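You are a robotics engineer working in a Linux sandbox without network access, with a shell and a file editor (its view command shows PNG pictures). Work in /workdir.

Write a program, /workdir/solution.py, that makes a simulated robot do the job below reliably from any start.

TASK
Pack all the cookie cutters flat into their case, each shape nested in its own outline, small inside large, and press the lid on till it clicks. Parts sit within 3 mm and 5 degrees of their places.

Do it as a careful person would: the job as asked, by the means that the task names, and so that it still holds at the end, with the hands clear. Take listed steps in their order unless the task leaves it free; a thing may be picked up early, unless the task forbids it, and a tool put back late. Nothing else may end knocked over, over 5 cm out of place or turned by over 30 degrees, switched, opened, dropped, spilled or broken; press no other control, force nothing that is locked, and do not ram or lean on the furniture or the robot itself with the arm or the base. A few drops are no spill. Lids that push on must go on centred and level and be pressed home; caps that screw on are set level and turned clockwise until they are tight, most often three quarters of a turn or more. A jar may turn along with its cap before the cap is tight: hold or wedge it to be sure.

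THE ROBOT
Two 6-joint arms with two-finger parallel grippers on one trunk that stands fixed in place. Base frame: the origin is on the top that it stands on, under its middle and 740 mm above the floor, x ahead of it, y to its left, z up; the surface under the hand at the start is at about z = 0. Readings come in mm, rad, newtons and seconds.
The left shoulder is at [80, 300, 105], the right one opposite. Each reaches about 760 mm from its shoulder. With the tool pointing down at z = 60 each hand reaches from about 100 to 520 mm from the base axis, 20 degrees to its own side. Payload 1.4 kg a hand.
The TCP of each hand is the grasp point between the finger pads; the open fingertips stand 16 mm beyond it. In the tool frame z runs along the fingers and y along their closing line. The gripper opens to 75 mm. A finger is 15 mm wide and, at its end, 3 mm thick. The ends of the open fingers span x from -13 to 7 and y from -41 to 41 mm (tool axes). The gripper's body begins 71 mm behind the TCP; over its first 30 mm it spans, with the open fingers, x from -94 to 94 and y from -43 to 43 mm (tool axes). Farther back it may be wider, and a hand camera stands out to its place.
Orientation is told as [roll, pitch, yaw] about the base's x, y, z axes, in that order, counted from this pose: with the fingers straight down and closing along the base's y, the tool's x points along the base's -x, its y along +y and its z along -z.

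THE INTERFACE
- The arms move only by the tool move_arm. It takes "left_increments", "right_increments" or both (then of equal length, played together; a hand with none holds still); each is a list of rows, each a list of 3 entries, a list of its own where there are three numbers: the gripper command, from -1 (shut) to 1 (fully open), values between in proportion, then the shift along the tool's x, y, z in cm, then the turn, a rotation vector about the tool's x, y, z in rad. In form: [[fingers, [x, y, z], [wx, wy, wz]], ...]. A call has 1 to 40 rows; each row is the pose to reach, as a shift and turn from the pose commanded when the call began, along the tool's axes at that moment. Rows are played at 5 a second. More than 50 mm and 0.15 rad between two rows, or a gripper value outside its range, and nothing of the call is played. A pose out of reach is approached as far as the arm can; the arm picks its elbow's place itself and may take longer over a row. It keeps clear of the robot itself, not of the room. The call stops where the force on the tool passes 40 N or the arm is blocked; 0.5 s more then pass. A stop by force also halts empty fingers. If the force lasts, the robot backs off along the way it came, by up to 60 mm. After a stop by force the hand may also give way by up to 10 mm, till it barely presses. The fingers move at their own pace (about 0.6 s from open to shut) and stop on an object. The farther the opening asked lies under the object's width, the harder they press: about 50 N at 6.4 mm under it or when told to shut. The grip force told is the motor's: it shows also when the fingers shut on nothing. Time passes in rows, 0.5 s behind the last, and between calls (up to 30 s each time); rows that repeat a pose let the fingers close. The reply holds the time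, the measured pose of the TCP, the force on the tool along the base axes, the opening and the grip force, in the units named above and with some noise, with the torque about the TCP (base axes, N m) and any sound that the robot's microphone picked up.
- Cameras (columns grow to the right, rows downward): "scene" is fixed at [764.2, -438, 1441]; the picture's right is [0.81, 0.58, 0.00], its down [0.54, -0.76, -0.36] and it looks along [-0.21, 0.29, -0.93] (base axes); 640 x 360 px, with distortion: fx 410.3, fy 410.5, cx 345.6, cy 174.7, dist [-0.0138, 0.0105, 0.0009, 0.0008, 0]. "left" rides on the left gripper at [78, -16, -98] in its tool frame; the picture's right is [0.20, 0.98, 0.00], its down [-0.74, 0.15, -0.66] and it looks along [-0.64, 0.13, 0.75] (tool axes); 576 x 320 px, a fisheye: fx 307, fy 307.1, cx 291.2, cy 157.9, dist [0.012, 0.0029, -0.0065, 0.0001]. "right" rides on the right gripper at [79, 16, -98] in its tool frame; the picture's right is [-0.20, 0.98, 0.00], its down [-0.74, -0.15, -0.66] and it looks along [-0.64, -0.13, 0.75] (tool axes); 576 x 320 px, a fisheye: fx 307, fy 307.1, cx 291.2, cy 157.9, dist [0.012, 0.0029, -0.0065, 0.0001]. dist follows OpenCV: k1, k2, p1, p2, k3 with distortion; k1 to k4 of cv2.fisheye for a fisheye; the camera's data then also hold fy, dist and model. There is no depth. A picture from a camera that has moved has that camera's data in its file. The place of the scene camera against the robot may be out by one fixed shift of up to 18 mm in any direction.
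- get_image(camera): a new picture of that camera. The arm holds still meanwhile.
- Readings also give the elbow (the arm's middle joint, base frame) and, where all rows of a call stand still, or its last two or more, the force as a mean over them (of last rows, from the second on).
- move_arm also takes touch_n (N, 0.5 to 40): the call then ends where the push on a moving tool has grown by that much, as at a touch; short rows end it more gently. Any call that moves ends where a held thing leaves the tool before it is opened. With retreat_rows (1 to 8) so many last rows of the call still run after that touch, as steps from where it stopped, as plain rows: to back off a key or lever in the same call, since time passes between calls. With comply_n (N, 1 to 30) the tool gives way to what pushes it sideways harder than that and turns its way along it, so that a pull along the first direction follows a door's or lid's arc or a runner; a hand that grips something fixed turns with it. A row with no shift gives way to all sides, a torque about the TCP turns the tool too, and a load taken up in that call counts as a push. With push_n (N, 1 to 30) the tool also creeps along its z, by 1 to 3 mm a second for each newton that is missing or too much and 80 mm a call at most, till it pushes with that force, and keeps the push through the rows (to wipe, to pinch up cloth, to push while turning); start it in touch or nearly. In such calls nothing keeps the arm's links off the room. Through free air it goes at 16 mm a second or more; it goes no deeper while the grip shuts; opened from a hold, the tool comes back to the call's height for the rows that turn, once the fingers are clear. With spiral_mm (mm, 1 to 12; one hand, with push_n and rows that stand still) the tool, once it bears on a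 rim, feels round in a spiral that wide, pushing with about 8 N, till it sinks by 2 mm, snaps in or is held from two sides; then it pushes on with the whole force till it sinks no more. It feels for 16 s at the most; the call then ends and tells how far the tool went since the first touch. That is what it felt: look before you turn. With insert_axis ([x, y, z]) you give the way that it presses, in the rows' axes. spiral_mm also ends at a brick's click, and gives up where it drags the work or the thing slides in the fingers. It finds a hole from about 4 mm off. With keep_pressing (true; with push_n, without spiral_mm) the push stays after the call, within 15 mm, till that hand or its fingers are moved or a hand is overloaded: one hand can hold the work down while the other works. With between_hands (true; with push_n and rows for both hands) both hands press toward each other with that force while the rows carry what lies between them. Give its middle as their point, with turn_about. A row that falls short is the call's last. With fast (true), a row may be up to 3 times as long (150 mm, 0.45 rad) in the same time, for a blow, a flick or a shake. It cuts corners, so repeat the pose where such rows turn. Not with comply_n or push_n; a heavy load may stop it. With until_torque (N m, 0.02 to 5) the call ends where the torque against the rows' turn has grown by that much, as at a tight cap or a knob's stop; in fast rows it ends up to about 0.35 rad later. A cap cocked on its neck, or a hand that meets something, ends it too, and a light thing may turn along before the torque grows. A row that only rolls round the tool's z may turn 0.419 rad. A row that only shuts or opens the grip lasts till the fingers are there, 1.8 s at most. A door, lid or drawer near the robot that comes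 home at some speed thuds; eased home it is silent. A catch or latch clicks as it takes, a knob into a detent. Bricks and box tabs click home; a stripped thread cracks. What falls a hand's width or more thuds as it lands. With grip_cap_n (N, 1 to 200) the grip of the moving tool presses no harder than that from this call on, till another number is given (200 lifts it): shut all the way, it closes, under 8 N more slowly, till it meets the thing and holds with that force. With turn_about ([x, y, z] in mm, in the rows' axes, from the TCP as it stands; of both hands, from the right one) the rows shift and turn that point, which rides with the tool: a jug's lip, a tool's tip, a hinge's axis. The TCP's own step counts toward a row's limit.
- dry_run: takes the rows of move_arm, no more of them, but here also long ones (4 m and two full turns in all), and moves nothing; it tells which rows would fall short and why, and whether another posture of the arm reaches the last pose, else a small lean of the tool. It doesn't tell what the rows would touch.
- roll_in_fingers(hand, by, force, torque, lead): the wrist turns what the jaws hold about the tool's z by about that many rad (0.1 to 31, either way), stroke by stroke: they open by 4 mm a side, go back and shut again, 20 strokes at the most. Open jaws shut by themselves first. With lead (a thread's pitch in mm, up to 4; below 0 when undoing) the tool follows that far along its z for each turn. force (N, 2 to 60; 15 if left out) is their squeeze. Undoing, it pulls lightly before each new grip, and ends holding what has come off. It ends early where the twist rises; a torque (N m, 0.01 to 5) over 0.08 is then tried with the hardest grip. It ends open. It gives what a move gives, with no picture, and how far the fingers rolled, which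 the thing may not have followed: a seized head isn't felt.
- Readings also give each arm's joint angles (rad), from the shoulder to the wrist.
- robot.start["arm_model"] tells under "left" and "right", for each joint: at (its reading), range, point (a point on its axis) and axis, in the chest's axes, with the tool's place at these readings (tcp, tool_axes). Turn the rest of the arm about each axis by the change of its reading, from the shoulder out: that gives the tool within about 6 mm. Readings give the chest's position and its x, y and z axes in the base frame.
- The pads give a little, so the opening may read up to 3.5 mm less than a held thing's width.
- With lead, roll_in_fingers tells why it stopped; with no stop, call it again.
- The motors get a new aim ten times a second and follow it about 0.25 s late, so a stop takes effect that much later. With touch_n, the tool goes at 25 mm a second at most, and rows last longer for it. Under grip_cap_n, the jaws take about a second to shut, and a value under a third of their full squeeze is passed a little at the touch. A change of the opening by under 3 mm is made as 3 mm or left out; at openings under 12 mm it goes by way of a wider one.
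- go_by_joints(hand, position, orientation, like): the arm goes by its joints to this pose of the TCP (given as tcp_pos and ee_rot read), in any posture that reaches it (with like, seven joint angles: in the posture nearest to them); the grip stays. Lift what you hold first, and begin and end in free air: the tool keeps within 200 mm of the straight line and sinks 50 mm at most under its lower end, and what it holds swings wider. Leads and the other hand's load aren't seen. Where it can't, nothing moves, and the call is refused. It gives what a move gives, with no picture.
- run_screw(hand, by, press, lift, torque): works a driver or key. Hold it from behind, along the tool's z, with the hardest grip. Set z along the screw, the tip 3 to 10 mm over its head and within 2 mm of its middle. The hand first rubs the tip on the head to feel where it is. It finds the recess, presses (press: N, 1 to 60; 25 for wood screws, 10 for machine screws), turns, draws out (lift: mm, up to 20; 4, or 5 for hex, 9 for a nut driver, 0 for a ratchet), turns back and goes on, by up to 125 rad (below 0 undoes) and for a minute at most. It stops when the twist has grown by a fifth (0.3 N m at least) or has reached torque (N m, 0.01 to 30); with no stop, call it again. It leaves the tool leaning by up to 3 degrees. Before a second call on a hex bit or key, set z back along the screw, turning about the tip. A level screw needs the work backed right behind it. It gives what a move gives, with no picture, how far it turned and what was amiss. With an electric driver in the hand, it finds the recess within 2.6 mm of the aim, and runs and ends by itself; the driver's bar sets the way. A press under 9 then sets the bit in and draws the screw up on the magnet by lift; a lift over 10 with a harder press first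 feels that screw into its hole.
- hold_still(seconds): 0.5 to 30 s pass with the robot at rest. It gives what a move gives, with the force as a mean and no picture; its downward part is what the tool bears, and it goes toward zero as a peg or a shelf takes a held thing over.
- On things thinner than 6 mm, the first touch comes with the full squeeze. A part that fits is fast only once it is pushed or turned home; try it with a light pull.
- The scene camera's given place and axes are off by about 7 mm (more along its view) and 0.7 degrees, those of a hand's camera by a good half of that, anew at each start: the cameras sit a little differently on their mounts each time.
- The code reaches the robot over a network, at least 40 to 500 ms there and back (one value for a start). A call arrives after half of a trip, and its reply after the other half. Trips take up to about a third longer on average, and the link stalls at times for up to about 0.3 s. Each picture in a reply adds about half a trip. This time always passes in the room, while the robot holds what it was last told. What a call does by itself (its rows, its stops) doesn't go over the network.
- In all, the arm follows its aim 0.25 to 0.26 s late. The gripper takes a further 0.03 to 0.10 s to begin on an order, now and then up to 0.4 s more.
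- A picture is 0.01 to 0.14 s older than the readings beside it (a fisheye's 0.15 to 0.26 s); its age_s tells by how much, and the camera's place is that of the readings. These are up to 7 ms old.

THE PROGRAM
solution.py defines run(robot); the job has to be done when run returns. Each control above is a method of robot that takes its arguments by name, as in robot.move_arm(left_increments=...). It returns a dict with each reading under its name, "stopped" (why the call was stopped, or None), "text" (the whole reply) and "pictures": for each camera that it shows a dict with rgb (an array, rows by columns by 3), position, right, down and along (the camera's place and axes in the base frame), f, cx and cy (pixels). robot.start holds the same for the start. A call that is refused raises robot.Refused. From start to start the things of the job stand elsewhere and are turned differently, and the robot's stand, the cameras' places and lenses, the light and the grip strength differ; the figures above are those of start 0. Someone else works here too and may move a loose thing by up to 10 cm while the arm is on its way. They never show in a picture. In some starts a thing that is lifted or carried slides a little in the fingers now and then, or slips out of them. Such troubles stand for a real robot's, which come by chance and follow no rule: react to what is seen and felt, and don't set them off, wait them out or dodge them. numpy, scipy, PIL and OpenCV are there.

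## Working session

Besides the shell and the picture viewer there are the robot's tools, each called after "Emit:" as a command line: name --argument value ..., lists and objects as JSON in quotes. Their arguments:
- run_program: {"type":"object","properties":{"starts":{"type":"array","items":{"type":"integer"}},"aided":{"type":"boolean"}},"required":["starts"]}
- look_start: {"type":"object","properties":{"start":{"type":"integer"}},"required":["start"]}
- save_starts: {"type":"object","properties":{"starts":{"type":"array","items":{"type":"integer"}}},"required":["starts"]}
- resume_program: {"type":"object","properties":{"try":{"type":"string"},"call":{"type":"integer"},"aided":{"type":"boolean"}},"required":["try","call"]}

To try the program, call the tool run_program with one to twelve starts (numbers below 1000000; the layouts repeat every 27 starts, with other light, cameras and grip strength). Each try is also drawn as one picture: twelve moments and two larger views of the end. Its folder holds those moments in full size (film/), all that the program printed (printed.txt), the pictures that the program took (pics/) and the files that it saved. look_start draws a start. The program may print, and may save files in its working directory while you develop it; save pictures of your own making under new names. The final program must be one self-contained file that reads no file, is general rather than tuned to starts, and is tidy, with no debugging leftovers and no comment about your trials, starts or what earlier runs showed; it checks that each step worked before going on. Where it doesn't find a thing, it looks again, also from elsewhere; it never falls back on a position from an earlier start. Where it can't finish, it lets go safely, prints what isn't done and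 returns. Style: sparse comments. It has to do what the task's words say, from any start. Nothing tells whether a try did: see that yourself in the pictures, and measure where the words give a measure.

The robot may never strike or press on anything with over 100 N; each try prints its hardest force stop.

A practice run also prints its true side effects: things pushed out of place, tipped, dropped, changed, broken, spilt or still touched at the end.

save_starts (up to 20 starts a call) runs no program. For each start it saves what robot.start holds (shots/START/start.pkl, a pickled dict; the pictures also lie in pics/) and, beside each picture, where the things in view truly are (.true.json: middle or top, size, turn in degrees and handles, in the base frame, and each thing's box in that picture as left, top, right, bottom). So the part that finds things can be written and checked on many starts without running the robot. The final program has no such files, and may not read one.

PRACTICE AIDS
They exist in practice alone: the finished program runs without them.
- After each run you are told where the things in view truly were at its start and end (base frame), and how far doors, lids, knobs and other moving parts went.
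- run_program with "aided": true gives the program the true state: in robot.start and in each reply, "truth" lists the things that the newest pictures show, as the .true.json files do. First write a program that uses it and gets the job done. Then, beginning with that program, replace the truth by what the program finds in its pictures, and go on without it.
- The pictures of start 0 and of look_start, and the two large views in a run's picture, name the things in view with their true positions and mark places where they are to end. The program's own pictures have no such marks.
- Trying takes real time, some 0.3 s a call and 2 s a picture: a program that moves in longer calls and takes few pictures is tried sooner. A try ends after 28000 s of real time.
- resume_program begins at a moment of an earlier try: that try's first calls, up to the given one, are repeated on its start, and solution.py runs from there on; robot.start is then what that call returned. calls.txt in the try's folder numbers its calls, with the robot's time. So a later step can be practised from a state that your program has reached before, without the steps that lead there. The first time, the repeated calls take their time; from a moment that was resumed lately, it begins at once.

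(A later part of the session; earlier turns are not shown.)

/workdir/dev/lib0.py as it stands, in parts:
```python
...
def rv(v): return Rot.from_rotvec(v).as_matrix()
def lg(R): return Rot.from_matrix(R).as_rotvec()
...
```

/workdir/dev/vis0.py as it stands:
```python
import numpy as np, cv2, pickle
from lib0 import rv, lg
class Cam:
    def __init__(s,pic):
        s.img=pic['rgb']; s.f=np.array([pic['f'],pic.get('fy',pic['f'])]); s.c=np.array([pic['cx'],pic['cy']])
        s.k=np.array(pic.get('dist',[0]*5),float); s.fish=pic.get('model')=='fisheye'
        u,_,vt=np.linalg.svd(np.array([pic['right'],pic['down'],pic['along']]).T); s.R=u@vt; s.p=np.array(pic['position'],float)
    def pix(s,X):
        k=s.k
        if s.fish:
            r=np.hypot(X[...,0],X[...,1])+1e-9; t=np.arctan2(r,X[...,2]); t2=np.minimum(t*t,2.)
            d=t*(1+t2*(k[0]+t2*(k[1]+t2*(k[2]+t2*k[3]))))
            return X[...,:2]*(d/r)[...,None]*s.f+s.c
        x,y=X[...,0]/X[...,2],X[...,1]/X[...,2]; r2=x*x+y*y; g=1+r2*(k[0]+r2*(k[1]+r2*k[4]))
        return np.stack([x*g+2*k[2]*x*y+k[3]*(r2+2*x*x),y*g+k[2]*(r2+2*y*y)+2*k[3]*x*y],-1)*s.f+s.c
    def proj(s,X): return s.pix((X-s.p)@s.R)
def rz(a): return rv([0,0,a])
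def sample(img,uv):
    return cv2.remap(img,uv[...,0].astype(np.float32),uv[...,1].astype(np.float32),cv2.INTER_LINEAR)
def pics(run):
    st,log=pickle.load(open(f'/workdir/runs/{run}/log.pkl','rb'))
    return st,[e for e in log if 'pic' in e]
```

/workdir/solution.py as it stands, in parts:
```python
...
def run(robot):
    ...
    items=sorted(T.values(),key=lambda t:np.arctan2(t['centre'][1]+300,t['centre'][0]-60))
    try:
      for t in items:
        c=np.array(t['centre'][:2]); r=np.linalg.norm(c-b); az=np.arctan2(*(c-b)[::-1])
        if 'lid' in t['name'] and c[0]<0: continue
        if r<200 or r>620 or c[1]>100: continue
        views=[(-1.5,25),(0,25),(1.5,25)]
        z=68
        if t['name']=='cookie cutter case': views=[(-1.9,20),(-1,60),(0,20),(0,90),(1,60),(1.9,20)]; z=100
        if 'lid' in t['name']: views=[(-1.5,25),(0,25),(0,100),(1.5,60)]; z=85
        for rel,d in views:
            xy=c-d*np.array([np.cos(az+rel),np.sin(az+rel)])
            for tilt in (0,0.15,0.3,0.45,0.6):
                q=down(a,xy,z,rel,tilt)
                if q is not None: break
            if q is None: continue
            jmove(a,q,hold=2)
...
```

View /tmp/a.png

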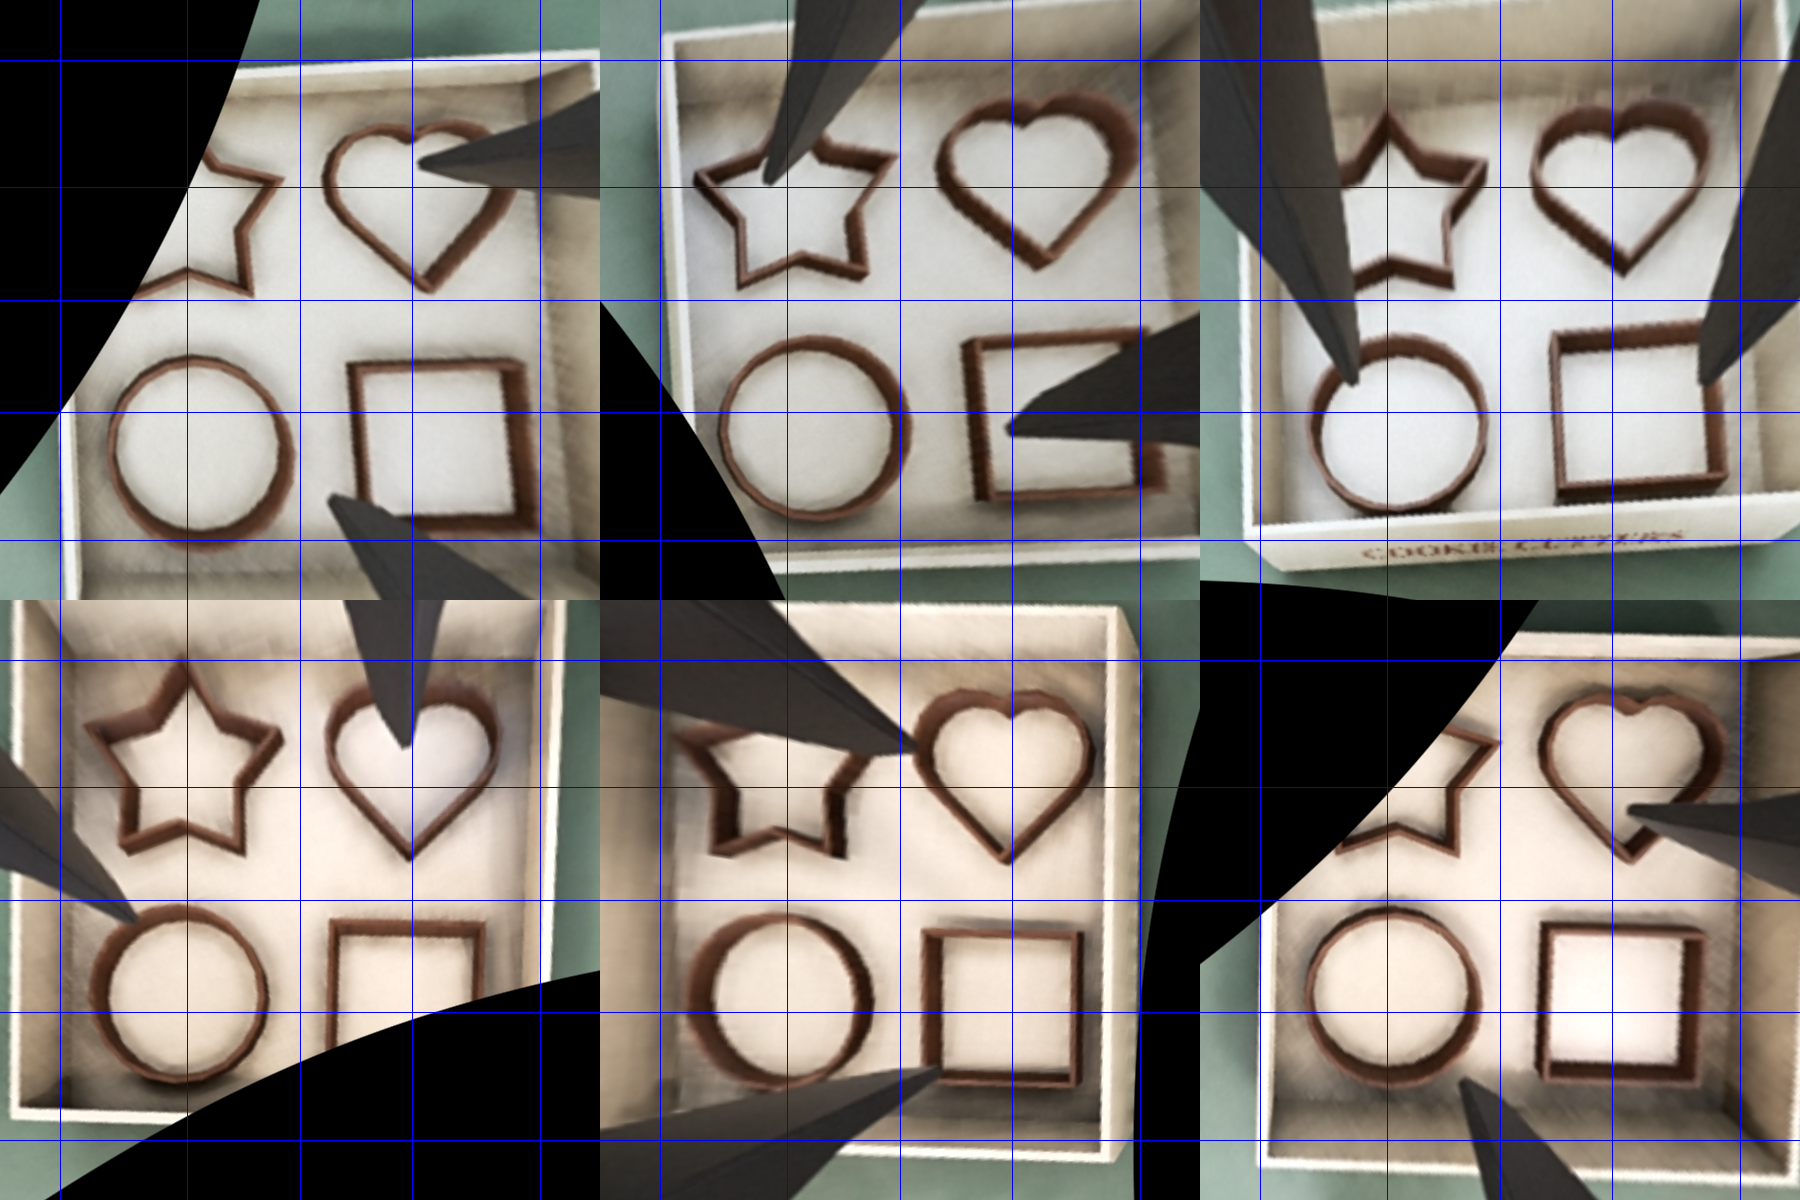

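```bash
cd /workdir; cat > dev/fit0.py <<'E'
import numpy as np, cv2
from vis0 import *
from scipy.optimize import least_squares
def offset(P,d):
    e=np.roll(P,-1,0)-P; n=np.c_[e[:,1],-e[:,0]]/np.linalg.norm(e,axis=1)[:,None]; m=np.roll(n,1,0)
    return P+d*(n+m)/(1+(n*m).sum(1))[:,None]
def star(R,rho):
    a=np.pi/2+np.arange(10)*np.pi/5; r=np.where(np.arange(10)%2,rho*R,R); return np.c_[r*np.cos(a),r*np.sin(a)]
def rnd(R,n=32): a=np.arange(n)*2*np.pi/n; return R*np.c_[np.cos(a),np.sin(a)]
def sq(h): return h*np.array([[1,1],[-1,1],[-1,-1],[1,-1.]])
def heart(a,n=6,r=None,cy=0):
    t=np.linspace(-np.pi/4,3*np.pi/4,n+1); s=a/np.sqrt(2)
    P=np.c_[s/2+a/2*np.cos(t),1.5*s+a/2*np.sin(t)]
    P=np.vstack([[0,0],P,P[-2::-1]*[-1,1]]); P[:,1]-=P[:,1].max()/2+cy; return P
class Body:
    """rings: (outer,inner,z0,z1,colour)"""
    def __init__(s,rings,step=2.5,like=None):
        X=[];T=[];N=[];kind=[];col=[];N2=[];A=[];B=[];Z=[];s.counts=[];ci=0;ring=[]
        for ri,(outer,inner,z0,z1,c) in enumerate(rings):
            for P,side in ((outer,1),(inner,-1)):
                if P is None: continue
                Q=np.roll(P,-1,0); e=Q-P; L=np.linalg.norm(e,axis=1); t=e/L[:,None]; n=side*np.c_[t[:,1],-t[:,0]]
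                A.append(P);B.append(Q);Z.append(np.tile([z0,z1],(len(P),1)))
                cnt=np.maximum(1,(L/step).astype(int)) if like is None else like.counts[ci]; ci+=1; s.counts.append(cnt)
                i=np.repeat(np.arange(len(P)),cnt); f=np.concatenate([(np.arange(k)+.5)/k for k in cnt])
                p=P[i]+e[i]*f[:,None]; o=np.zeros((len(i),1))
                for z,kd in ((z1,0),(z0,1)):
                    X.append(np.c_[p,o+z]);T.append(np.c_[t[i],o]);N.append(np.c_[n[i],o]);N2.append(np.c_[o,o,o+(1 if kd==0 else -1)]);kind+=[kd+(0 if side==1 else 3)]*len(i);col+=[c]*len(i);ring+=[ri]*len(i)
                nz=int(round((z1-z0)/3.5)) if like is None else like.nz[ri]
                if side==1: s.nz=getattr(s,'nz',[])+[nz]
                for f in (np.arange(nz)+.5)/nz:
                    o=np.zeros((len(P),1))
                    X.append(np.c_[P,o+z0+f*(z1-z0)]);T.append(np.c_[o,o,o+1]);N.append(np.c_[n,o]);N2.append(np.c_[np.roll(n,1,0),o]);kind+=[2 if side==1 else 5]*len(P);col+=[c]*len(P);ring+=[ri]*len(P)
        s.X,s.T,s.N,s.N2=map(np.vstack,(X,T,N,N2)); s.kind=np.array(kind); s.col=np.array(col); s.ring=np.array(ring)
        s.A,s.B,s.Z=map(np.vstack,(A,B,Z))
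    def hits(s,C,X,lo,hi):
        D=X-C; e=s.B-s.A; w=s.A-C[:2]
        den=np.outer(D[:,0],e[:,1])-np.outer(D[:,1],e[:,0]); den[np.abs(den)<1e-9]=1e-9
        t=(w[:,0]*e[:,1]-w[:,1]*e[:,0])/den; u=(np.outer(D[:,1],w[:,0])-np.outer(D[:,0],w[:,1]))/den
        z=C[2]+t*D[:,2:]
        return ((u>=0)&(u<=1)&(t>lo)&(t<hi)&(z>s.Z[:,0])&(z<s.Z[:,1])).any(1)
    def outline(s,C):
        V=C-s.X; a=(V*s.N).sum(1)>0; b=(V*s.N2).sum(1)>0
        i=np.flatnonzero(a!=b); out=s.N[i]+s.N2[i]
        m=np.cross(s.T[i],V[i]); m/=np.linalg.norm(m,axis=1)[:,None]; m*=np.sign((m*out).sum(1))[:,None]
        ok=~s.hits(C,s.X[i]+0.6*m,0,2)&~s.hits(C,s.X[i]+0.02*m,0,0.995)
        return i[ok],m[ok]
CH={'red':[-.2,1,0],'yellow':[-.2,0,1],'blue':[1,0,-.15],'brown':[.33,.33,.33],'white':[-.6,-.0,-.4],'case':[-.6,0,-.4]}
def measure(cam,body,R,t,L,fm=None,thr=6):
    C=-R.T@t; i,m=body.outline(C)
    Xc=body.X[i]@R.T+t; uv=cam.pix(Xc); tg=cam.pix(Xc+body.T[i]@R.T*.1)-uv; n=np.c_[tg[:,1],-tg[:,0]]; n/=np.linalg.norm(n,axis=1)[:,None]
    n*=np.sign(((cam.pix(Xc+.1*m@R.T)-uv)*n).sum(1))[:,None]
    h,w=cam.img.shape[:2]; ok=(uv>L+4).all(1)&(uv<[w-L-5,h-L-5]).all(1)
    i,uv,n=i[ok],uv[ok],n[ok]
    if len(i)==0: return i,uv,n
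    S=np.arange(-L-1.5,L+1.51,.5); tg=np.c_[-n[:,1],n[:,0]]
    im=cam.img.astype(np.float32)
    U=uv[:,None]+S[None,:,None]*n[:,None]
    pr=sum(cv2.remap(im,(U[...,0]+k*tg[:,:1]).astype(np.float32),(U[...,1]+k*tg[:,1:]).astype(np.float32),cv2.INTER_CUBIC) for k in(-1,0,1))/3
    ch=(pr*np.array([CH[c] for c in body.col[i]])[:,None]).sum(2)
    g=ch[:,4:]-ch[:,:-4]; S=S[2:-2]
    pk=(g[:,1:-1]>=g[:,:-2])&(g[:,1:-1]>g[:,2:])
    sc=np.where(pk,g[:,1:-1],0)*np.exp(-.5*(S[1:-1]/(L*.8))**2); j=sc.argmax(1)+1; r=np.arange(len(j))
    a,b,c=g[r,j-1],g[r,j],g[r,j+1]; d=S[j]+.25*(a-c)/(a-2*b+c-1e-6)
    ok=(sc.max(1)>thr)&(b>2*thr)
    if fm is not None:
        p=np.round(uv+d[:,None].clip(-L,L)*n).astype(int); ok&=fm[p[:,1],p[:,0]]==0
    return i[ok],(uv+d[:,None]*n)[ok],n[ok]
def fit(cam,body,R,t,Ls=(12,12,8,8,5,5,3,3,2,2),fm=None):
    bias=0
    for L in Ls:
        i,q,n=measure(cam,body,R,t,L,fm)
        if len(i)<12: return None
        for it in range(3):
            Y=body.X[i]@R.T; f=lambda Z:((cam.pix(Z)-q)*n).sum(1)
            r=f(Y+t); G=np.stack([(f(Y+t+.01*e)-r)/.01 for e in np.eye(3)],1)
            Jm=np.c_[G,np.cross(Y,G)]
            w=1/(1+(r/(L/5))**2); H=(Jm*w[:,None]).T@Jm+np.diag([.02]*3+[300]*3)*(L>3)
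            d=-np.linalg.solve(H,Jm.T@(w*r)); t=t+d[:3]; R=rv(d[3:])@R
    return R,t,(i,q,n),r
def finger_mask(P):
    im=np.array([p['pic']['rgb'] for p in P]).astype(float); m=(np.percentile(im.max(3),85,axis=0)<85)&(np.median(im.max(3)-im.min(3),axis=0)<16)
    return cv2.dilate(m.astype(np.uint8),np.ones((9,9),np.uint8))
def draw(cam,body,R,t,q=None,sc=3,im=None):
    if im is None: im=cv2.resize(cam.img[:,:,::-1],None,fx=sc,fy=sc,interpolation=cv2.INTER_CUBIC)
    i,m=body.outline(-R.T@t)
    for p in cam.pix(body.X[i]@R.T+t): cv2.circle(im,tuple(((p+.5)*sc*16-8).astype(int)),16,(255,255,0),-1,cv2.LINE_AA,4)
    if q is not None:
        for p in q: cv2.circle(im,tuple(((p+.5)*sc*16-8).astype(int)),12,(255,0,255),-1,cv2.LINE_AA,4)
    return im
def shift_search(cam,body,R,t,fm,rad=40):
    im=cam.img.astype(np.float32); i,m=body.outline(-R.T@t)
    Xc=body.X[i]@R.T+t; best=None
    g=np.arange(-rad,rad+1,2); 
    for yaw in (-.06,-.03,0,.03,.06):
        Rr=R@rz(yaw); Xc=body.X[i]@Rr.T+t; uv=cam.pix(Xc); n=cam.pix(Xc+.1*m@Rr.T)-uv; n/=np.linalg.norm(n,axis=1)[:,None]
        S=np.zeros((len(g),len(g)))
        for c in set(body.col[i]):
            ch=cv2.GaussianBlur(im@np.array(CH[c],np.float32),(0,0),2); gx=cv2.Sobel(ch,-1,1,0)/8*(1-fm); gy=cv2.Sobel(ch,-1,0,1)/8*(1-fm)
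            k=body.col[i]==c; U=(uv[k][:,None]+np.stack(np.meshgrid(g,g),-1).reshape(-1,2)[None]).astype(np.float32)
            S+=np.clip(sample(gx,U)*n[k,:1]+sample(gy,U)*n[k,1:],-10,10).sum(0).reshape(S.shape)
        a,b=np.unravel_index(S.argmax(),S.shape)
        if best is None or S.max()>best[0]: best=(S.max(),g[b],g[a],Rr)
    W=rv([-best[2]/cam.f[1],best[1]/cam.f[0],0]); return W@best[3],W@t
E
cat > dev/cal_case.py <<'E'
from fit0 import *
np.set_printoptions(precision=2,suppress=True,linewidth=200)
P0=dict(sx=-44,sy=44,sR=40,srho=.6,hx=44,hy=44,ha=39,rx=-44,ry=-44,rR=33.5,qx=44,qy=-44,qh=29,w=2,z0=3,z1=10,zc=35,b1=0,b2=0,hn=0)
def case(p,like=None):
    H=heart(p['ha']); H[7,1]+=p['hn']
    O=[star(p['sR'],p['srho'])+[p['sx'],p['sy']],H+[p['hx'],p['hy']],rnd(p['rR'])+[p['rx'],p['ry']],sq(p['qh'])+[p['qx'],p['qy']]]
    return Body([(o,offset(o,-p['w']),p['z0'],p['z1'],'brown') for o in O]+[(sq(96),sq(93),0,p['zc'],'case')],3,like)
class CB(Body): pass
def patch(b):
    def outline(C,b=b):
        V=C-b.X; a=(V*b.N).sum(1)>0; c=(V*b.N2).sum(1)>0
        i=np.flatnonzero((a!=c)&((b.col!='case')|(b.kind<3))); out=b.N[i]+b.N2[i]
        m=np.cross(b.T[i],V[i]); m/=np.linalg.norm(m,axis=1)[:,None]; m*=np.sign((m*out).sum(1))[:,None]
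        ok=~b.hits(C,b.X[i]+0.6*m,0,2)&~b.hits(C,b.X[i]+0.02*m,0,0.995)
        return i[ok],m[ok]
    b.outline=outline; return b
if __name__=='__main__':
  for run in ('006_start1','006_start24'):
    st,P=pics(run); fm=finger_mask(P); T=[x for x in st['truth'] if x['name']=='cookie cutter case'][0]
    Rw=rz(np.radians(T['yaw'])); tw=np.array([*T['centre'][:2],0])
    p=dict(P0); V=[]
    b=patch(case(p))
    for e in P:
        if not e['tag'].startswith('cookie'): continue
        c=Cam(e['pic']); R=c.R.T@Rw; t=c.R.T@(tw-c.p)
        R,t=shift_search(c,b,R,t,fm); V.append([c,R,t,e])
    keys=list(p)
    for rep in range(3):
        b=patch(case(p)); M=[]
        for v in V:
            o=fit(v[0],b,v[1],v[2],fm=fm,Ls=(8,8,5,5,3,3) if rep==0 else (3,2,2)); v[1],v[2]=o[:2]; M.append(o[2])
        def res(x):
            pp=dict(zip(keys,x)); bb=case(pp,b); out=[]
            for k,(v,(i,q,n)) in enumerate(zip(V,M)):
                d=x[len(keys)+6*k:][:6]
                out.append(((v[0].pix(bb.X[i]@(rv(d[3:]/100)@v[1]).T+v[2]+d[:3])-q)*n).sum(1)+np.where(b.col[i]=='brown',pp['b1'],pp['b2']))
            return np.concatenate(out)
        s=least_squares(res,np.r_[[p[k] for k in keys],np.zeros(6*len(V))],loss='cauchy',f_scale=.4,max_nfev=8)
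        p=dict(zip(keys,s.x))
        for k,v in enumerate(V): d=s.x[len(keys)+6*k:][:6]; v[1]=rv(d[3:]/100)@v[1]; v[2]=v[2]+d[:3]
    print({k:round(float(v),2) for k,v in p.items()},np.median(np.abs(s.fun)))
    for v in V:
        c=v[0]; Rc=Rw@v[1].T; pc=tw-Rc@v[2]
        print(np.array(v[3]['last']['right_joint angles']),'cam err',pc-c.p,np.degrees(lg(Rc@c.R.T)))
    b=patch(case(p)); cv2.imwrite(f'/tmp/{run}.png',draw(V[1][0],b,V[1][1],V[1][2],None))
E
cd dev; time python3 cal_case.py
```

```text
{'sx': -45.08, 'sy': 45.18, 'sR': 40.67, 'srho': 0.6, 'hx': 45.24, 'hy': 43.19, 'ha': 41.24, 'rx': -45.06, 'ry': -45.09, 'rR': 34.82, 'qx': 43.73, 'qy': -43.61, 'qh': 28.86, 'w': 3.05, 'z0': 5.33, 'z1': 10.51, 'zc': 31.69, 'b1': 0.39, 'b2': 0.01, 'hn': 11.72} 0.16366539089675858
[-0.09 -0.04  0.    1.96  1.21  1.58  1.73] cam err [ -0.02 -10.39   3.46] [ 2.56 -3.77 -2.57]
[ 0.07 -0.03  0.    1.96  1.21  1.58  0.87] cam err [ 0.38 -3.89 -3.07] [ 3.33 -3.21 -2.71]
[0.01 0.04 0.   1.89 1.22 1.58 0.01] cam err [ -2.12  -0.44 -10.01] [ 3.12 -2.96 -2.35]
[ 0.01 -0.21  0.    2.11  1.23  1.58  0.01] cam err [-1.71 -0.25 -9.87] [ 3.08 -3.02 -2.32]
[-0.07 -0.05  0.    1.98  1.22  1.58 -0.84] cam err [ -5.88  -0.51 -14.3 ] [ 2.69 -3.28 -2.42]
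[ 0.09 -0.04  0.    1.97  1.22  1.58 -1.72] cam err [-9.9  -4.27 -9.78] [ 2.71 -2.93 -2.7 ]
[-0.13  0.18  0.    1.86  1.12  1.58  1.35] cam err [-0.21 -7.57  0.94] [ 2.61 -3.84 -2.28]
[-0.    0.32  0.    1.68  1.14  1.58  0.02] cam err [ -1.81  -2.16 -10.39] [ 3.06 -3.07 -2.7 ]
[ 0.13  0.21  0.    1.83  1.11  1.57 -1.35] cam err [ -9.18  -2.65 -12.41] [ 2.87 -2.63 -2.79]
[0.04 0.04 0.   2.01 1.1  1.57 1.32] cam err [ 0.2  -6.06  0.96] [ 3.34 -3.23 -2.32]
[0.18 0.15 0.   1.89 1.11 1.57 0.01] cam err [ -3.17   0.05 -10.29] [ 3.45 -2.34 -2.71]
[ 0.35  0.04  0.    2.02  1.1   1.57 -1.32] cam err [-10.26  -1.52 -12.75] [ 3.44 -1.8  -2.72]
[-0.19 -0.17  0.    2.2   1.1   1.58  1.29] cam err [-0.15 -8.25  1.48] [ 2.44 -4.07 -2.19]
[-0.01 -0.05  0.    2.11  1.1   1.57  0.01] cam err [ -2.17  -1.13 -10.41] [ 3.05 -3.02 -2.78]
[ 0.2  -0.17  0.    2.2   1.1   1.57 -1.28] cam err [ -8.87  -1.36 -12.49] [ 3.17 -2.53 -2.81]
[-0.35  0.02  0.    2.04  1.1   1.58  1.33] cam err [ -0.6  -10.17   1.3 ] [ 1.79 -4.46 -2.25]
[-0.2   0.15  0.    1.89  1.1   1.58  0.02] cam err [ -1.02  -3.85 -10.12] [ 2.36 -3.56 -2.76]
[-0.03  0.04  0.    2.02  1.09  1.58 -1.32] cam err [ -8.52  -2.8  -12.45] [ 2.55 -3.07 -2.79]
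{'sx': -45.02, 'sy': 45.16, 'sR': 40.44, 'srho': 0.59, 'hx': 45.0, 'hy': 43.01, 'ha': 40.7, 'rx': -45.08, 'ry': -44.92, 'rR': 34.64, 'qx': 44.97, 'qy': -44.94, 'qh': 30.2, 'w': 2.9, 'z0': 5.6, 'z1': 10.38, 'zc': 31.87, 'b1': 0.52, 'b2': -0.19, 'hn': -1.56} 0.15769462320685965
[-0.1  -0.24  0.    2.13  1.25  1.58  1.69] cam err [-7.96  5.11  4.18] [ 0.43 -2.24  1.75]
[ 0.11 -0.24  0.    2.13  1.25  1.58  0.84] cam err [-8.03 -0.89  0.17] [ 0.92 -1.95  1.31]
[ 0.02 -0.16  0.    2.08  1.23  1.58  0.01] cam err [-6.07 -3.73 -2.79] [ 0.69 -2.02  1.73]
[ 0.01 -0.42  0.    2.25  1.3   1.58  0.01] cam err [-5.49 -3.44 -4.17] [ 0.57 -2.25  1.7 ]
[-0.08 -0.23  0.    2.14  1.25  1.58 -0.81] cam err [-2.23 -3.48 -2.85] [ 0.4  -2.06  1.65]
[ 0.13 -0.24  0.    2.14  1.25  1.57 -1.68] cam err [ 1.93 -0.25  0.24] [ 0.82 -1.93  1.31]
[-0.15 -0.01  0.    2.06  1.1   1.57  1.32] cam err [-9.51  3.46  2.67] [ 0.46 -2.3   1.83]
[0.01 0.13 0.   1.91 1.1  1.57 0.01] cam err [-6.14 -3.93 -2.33] [ 0.61 -2.07  1.33]
[ 0.17  0.02  0.    2.04  1.1   1.57 -1.32] cam err [ 1.11 -1.92 -0.71] [ 0.83 -1.99  1.22]
[ 0.06 -0.14  0.    2.18  1.1   1.57  1.29] cam err [-9.18  2.65  1.94] [ 0.66 -2.14  1.81]
[ 0.24 -0.03  0.    2.08  1.1   1.57  0.01] cam err [-4.3  -3.93 -2.38] [ 1.04 -1.73  1.27]
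[ 0.44 -0.15  0.    2.19  1.09  1.57 -1.29] cam err [ 1.48  0.62 -0.74] [ 1.1  -1.66  1.28]
[-0.24 -0.39  0.    2.36  1.16  1.58  1.23] cam err [-8.68  3.03  1.9 ] [ 0.28 -2.23  1.85]
[ 0.02 -0.25  0.    2.28  1.13  1.57  0.02] cam err [-5.47 -3.57 -3.42] [ 0.71 -2.02  1.34]
[ 0.28 -0.38  0.    2.35  1.16  1.57 -1.22] cam err [ 1.51 -0.57 -1.05] [ 0.82 -1.77  1.34]
[-0.41 -0.17  0.    2.22  1.11  1.58  1.29] cam err [-8.14  3.6   2.73] [ 0.12 -2.19  1.7 ]
[-0.22 -0.03  0.    2.09  1.09  1.58  0.02] cam err [-7.18 -3.76 -2.82] [ 0.32 -2.23  1.36]
[-0.02 -0.15  0.    2.19  1.1   1.57 -1.28] cam err [ 0.64 -3.03 -1.37] [ 0.52 -2.06  1.25]
real	0m38.859s
user	0m47.827s
sys	0m0.860s
```

View /tmp/006_start1.png

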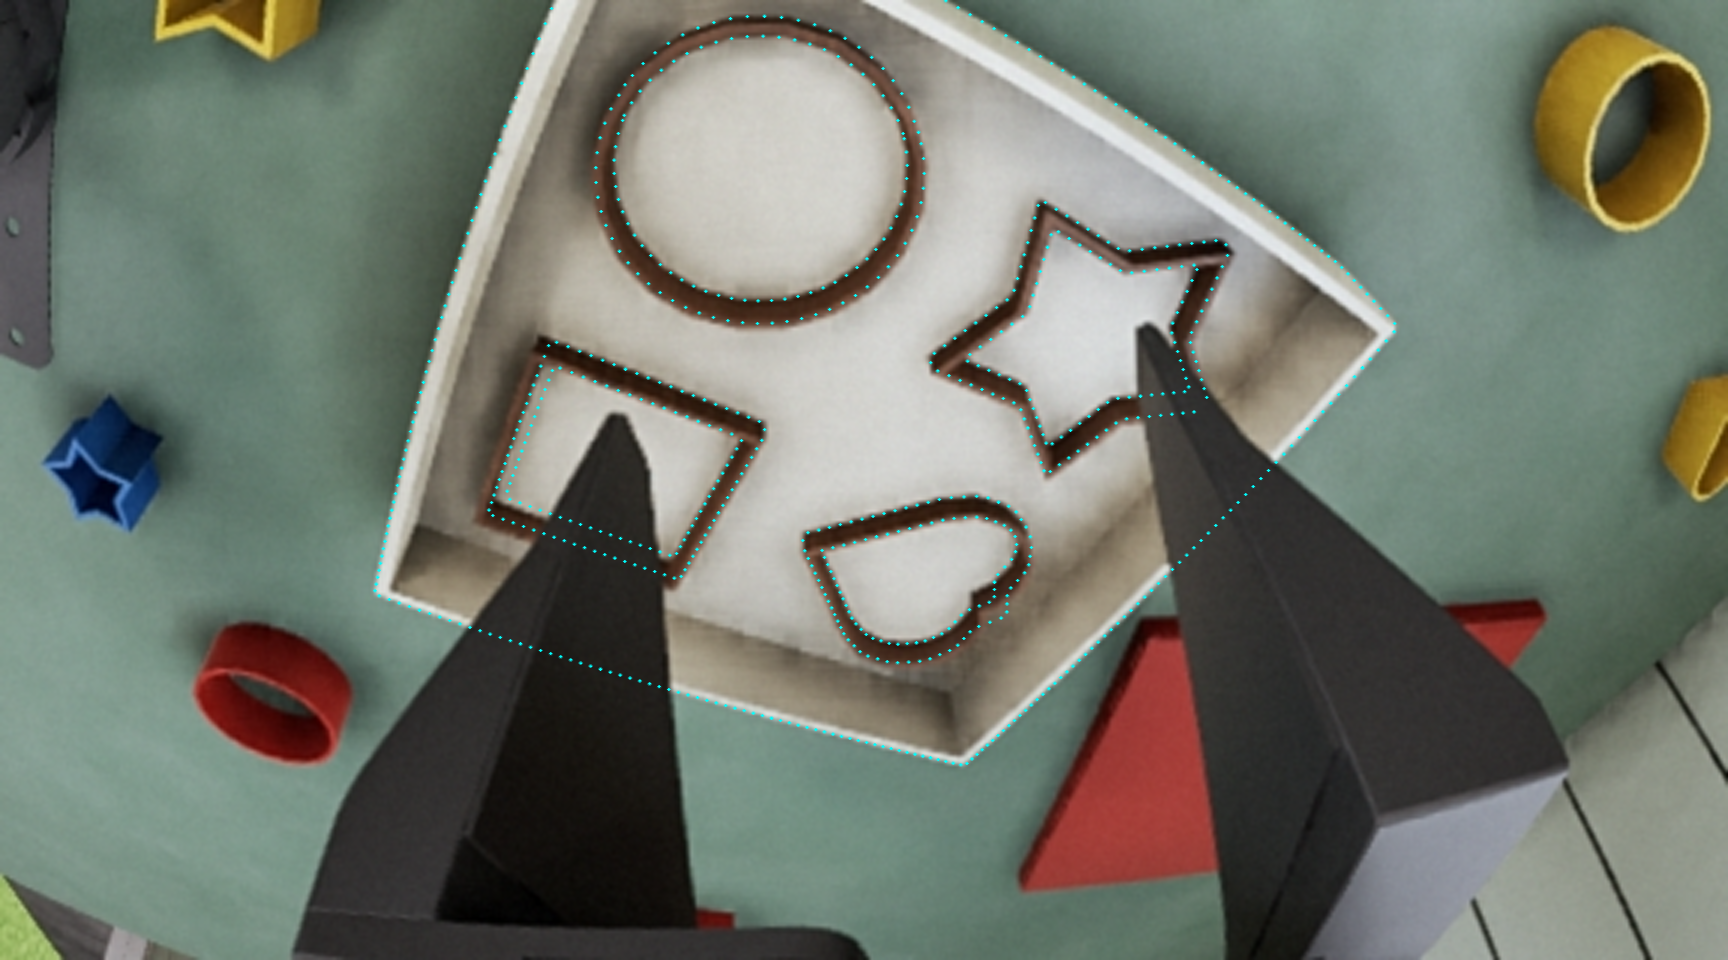

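```bash
cd /workdir/dev; cat > cal_cut.py <<'E'
from fit0 import *
import sys
np.set_printoptions(precision=2,suppress=True,linewidth=200)
COL={'large':'red','medium':'yellow','small':'blue','tiny':'white'}; LV={'large':0,'medium':1,'small':2,'tiny':3}
def shape(s,p):
    if s=='star': return star(p['a'],p['b'])
    if s=='round': return rnd(p['a'])
    if s=='square': return sq(p['a'])
    H=heart(p['a']); H[7,1]+=p['b']; H[0,1]+=p['c']; H[:,1]*=p['e']; return H
INIT={'star':dict(a=32,b=.6),'round':dict(a=30),'square':dict(a=25.5),'heart':dict(a=34.8,b=0,c=0,e=1)}
def body(s,lv,c,p,like=None):
    o=offset(shape(s,p),-3.5*lv); return Body([(o,offset(o,-p['w']),0,22,c)],2,like)
D={r:pics(r) for r in ('006_start1','006_start24')}; FM={r:finger_mask(D[r][1]) for r in D}
ims=[]
for s in INIT:
  for sz in LV:
    p=dict(INIT[s],w=1.5,bias=0); V=[]
    for run,(st,P) in D.items():
        for e in P:
            if e['tag']!=f'{sz} {s} cutter': continue
            T=[x for x in e['truth'] if x['name']==e['tag']]
            if not T: continue
            T=T[0]; c=Cam(e['pic']); b=body(s,LV[sz],COL[sz],p)
            Rw=rz(np.radians(T['yaw'])); tw=np.array([*T['centre'][:2],0])
            R,t=shift_search(c,b,c.R.T@Rw,c.R.T@(tw-c.p),FM[run]); V.append([c,R,t,FM[run]])
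    if not V: continue
    keys=list(p)
    for rep in range(3):
        b=body(s,LV[sz],COL[sz],p); M=[]
        for v in V:
            o=fit(v[0],b,v[1],v[2],fm=v[3],Ls=(8,8,8,5,5,3,3) if rep==0 else (3,2,2)); v[1],v[2]=o[:2]; M.append(o[2])
        def res(x):
            pp=dict(zip(keys,x)); bb=body(s,LV[sz],COL[sz],pp,b); out=[[pp['bias']*10]]
            for k,(v,(i,q,n)) in enumerate(zip(V,M)):
                d=x[len(keys)+6*k:][:6]
                out.append(((v[0].pix(bb.X[i]@(rv(d[3:]/100)@v[1]).T+v[2]+d[:3])-q)*n).sum(1)+pp['bias'])
            return np.concatenate(out)
        so=least_squares(res,np.r_[[p[k] for k in keys],np.zeros(6*len(V))],loss='cauchy',f_scale=.4,max_nfev=8)
        p=dict(zip(keys,so.x))
        for k,v in enumerate(V): d=so.x[len(keys)+6*k:][:6]; v[1]=rv(d[3:]/100)@v[1]; v[2]=v[2]+d[:3]
    print(sz,s,len(V),{k:round(float(v),3) for k,v in p.items()},round(np.median(np.abs(so.fun)),3),np.ptp(offset(shape(s,p),-3.5*LV[sz]),axis=0))
    v=V[1]; b=body(s,LV[sz],COL[sz],p); im=draw(v[0],b,v[1],v[2],None,sc=4); u=(v[0].pix(v[2]+v[1][:,2]*11)*4).astype(int)
    im=cv2.copyMakeBorder(im,300,300,300,300,0); ims.append(im[u[1]+60:u[1]+540,u[0]+60:u[0]+540])
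ims+=[ims[0]*0]*(16-len(ims))
cv2.imwrite('/tmp/a.png',np.vstack([np.hstack(ims[i:i+4]) for i in (0,4,8)]))
E
time python3 cal_cut.py
```

```text
large star 3 {'a': 33.89, 'b': 0.598, 'w': 2.541, 'bias': 0.022} 0.271 [64.46 61.31]
medium star 3 {'a': 29.446, 'b': 0.569, 'w': 0.092, 'bias': -0.009} 0.371 [43.36 41.24]
small star 3 {'a': 34.69, 'b': 0.584, 'w': 0.727, 'bias': -0.005} 0.222 [41.57 39.54]
large round 6 {'a': 28.752, 'w': 0.661, 'bias': -0.006} 0.293 [57.5 57.5]
medium round 6 {'a': 24.368, 'w': -1.719, 'bias': -0.004} 0.214 [41.7 41.7]
small round 3 {'a': 30.71, 'w': 0.929, 'bias': 0.006} 0.259 [47.35 47.35]
tiny round 3 {'a': 30.122, 'w': 2.365, 'bias': 0.001} 0.109 [39.14 39.14]
large square 6 {'a': 25.3, 'w': 0.615, 'bias': -0.001} 0.196 [50.6 50.6]
medium square 6 {'a': 25.978, 'w': 1.129, 'bias': -0.009} 0.226 [44.96 44.96]
small square 6 {'a': 24.611, 'w': 0.136, 'bias': -0.003} 0.114 [35.22 35.22]
large heart 6 {'a': 34.378, 'b': -0.583, 'c': -0.306, 'e': 1.015, 'w': 1.182, 'bias': 0.011} 0.263 [57.52 54.15]
medium heart 6 {'a': 32.807, 'b': -0.242, 'c': -1.194, 'e': 0.931, 'w': 0.249, 'bias': 0.004} 0.28 [47.89 39.85]
small heart 6 {'a': 34.268, 'b': -0.784, 'c': -0.869, 'e': 0.986, 'w': 0.326, 'bias': -0.007} 0.214 [43.33 36.  ]
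real	0m15.810s
user	0m24.008s
sys	0m0.608s
```

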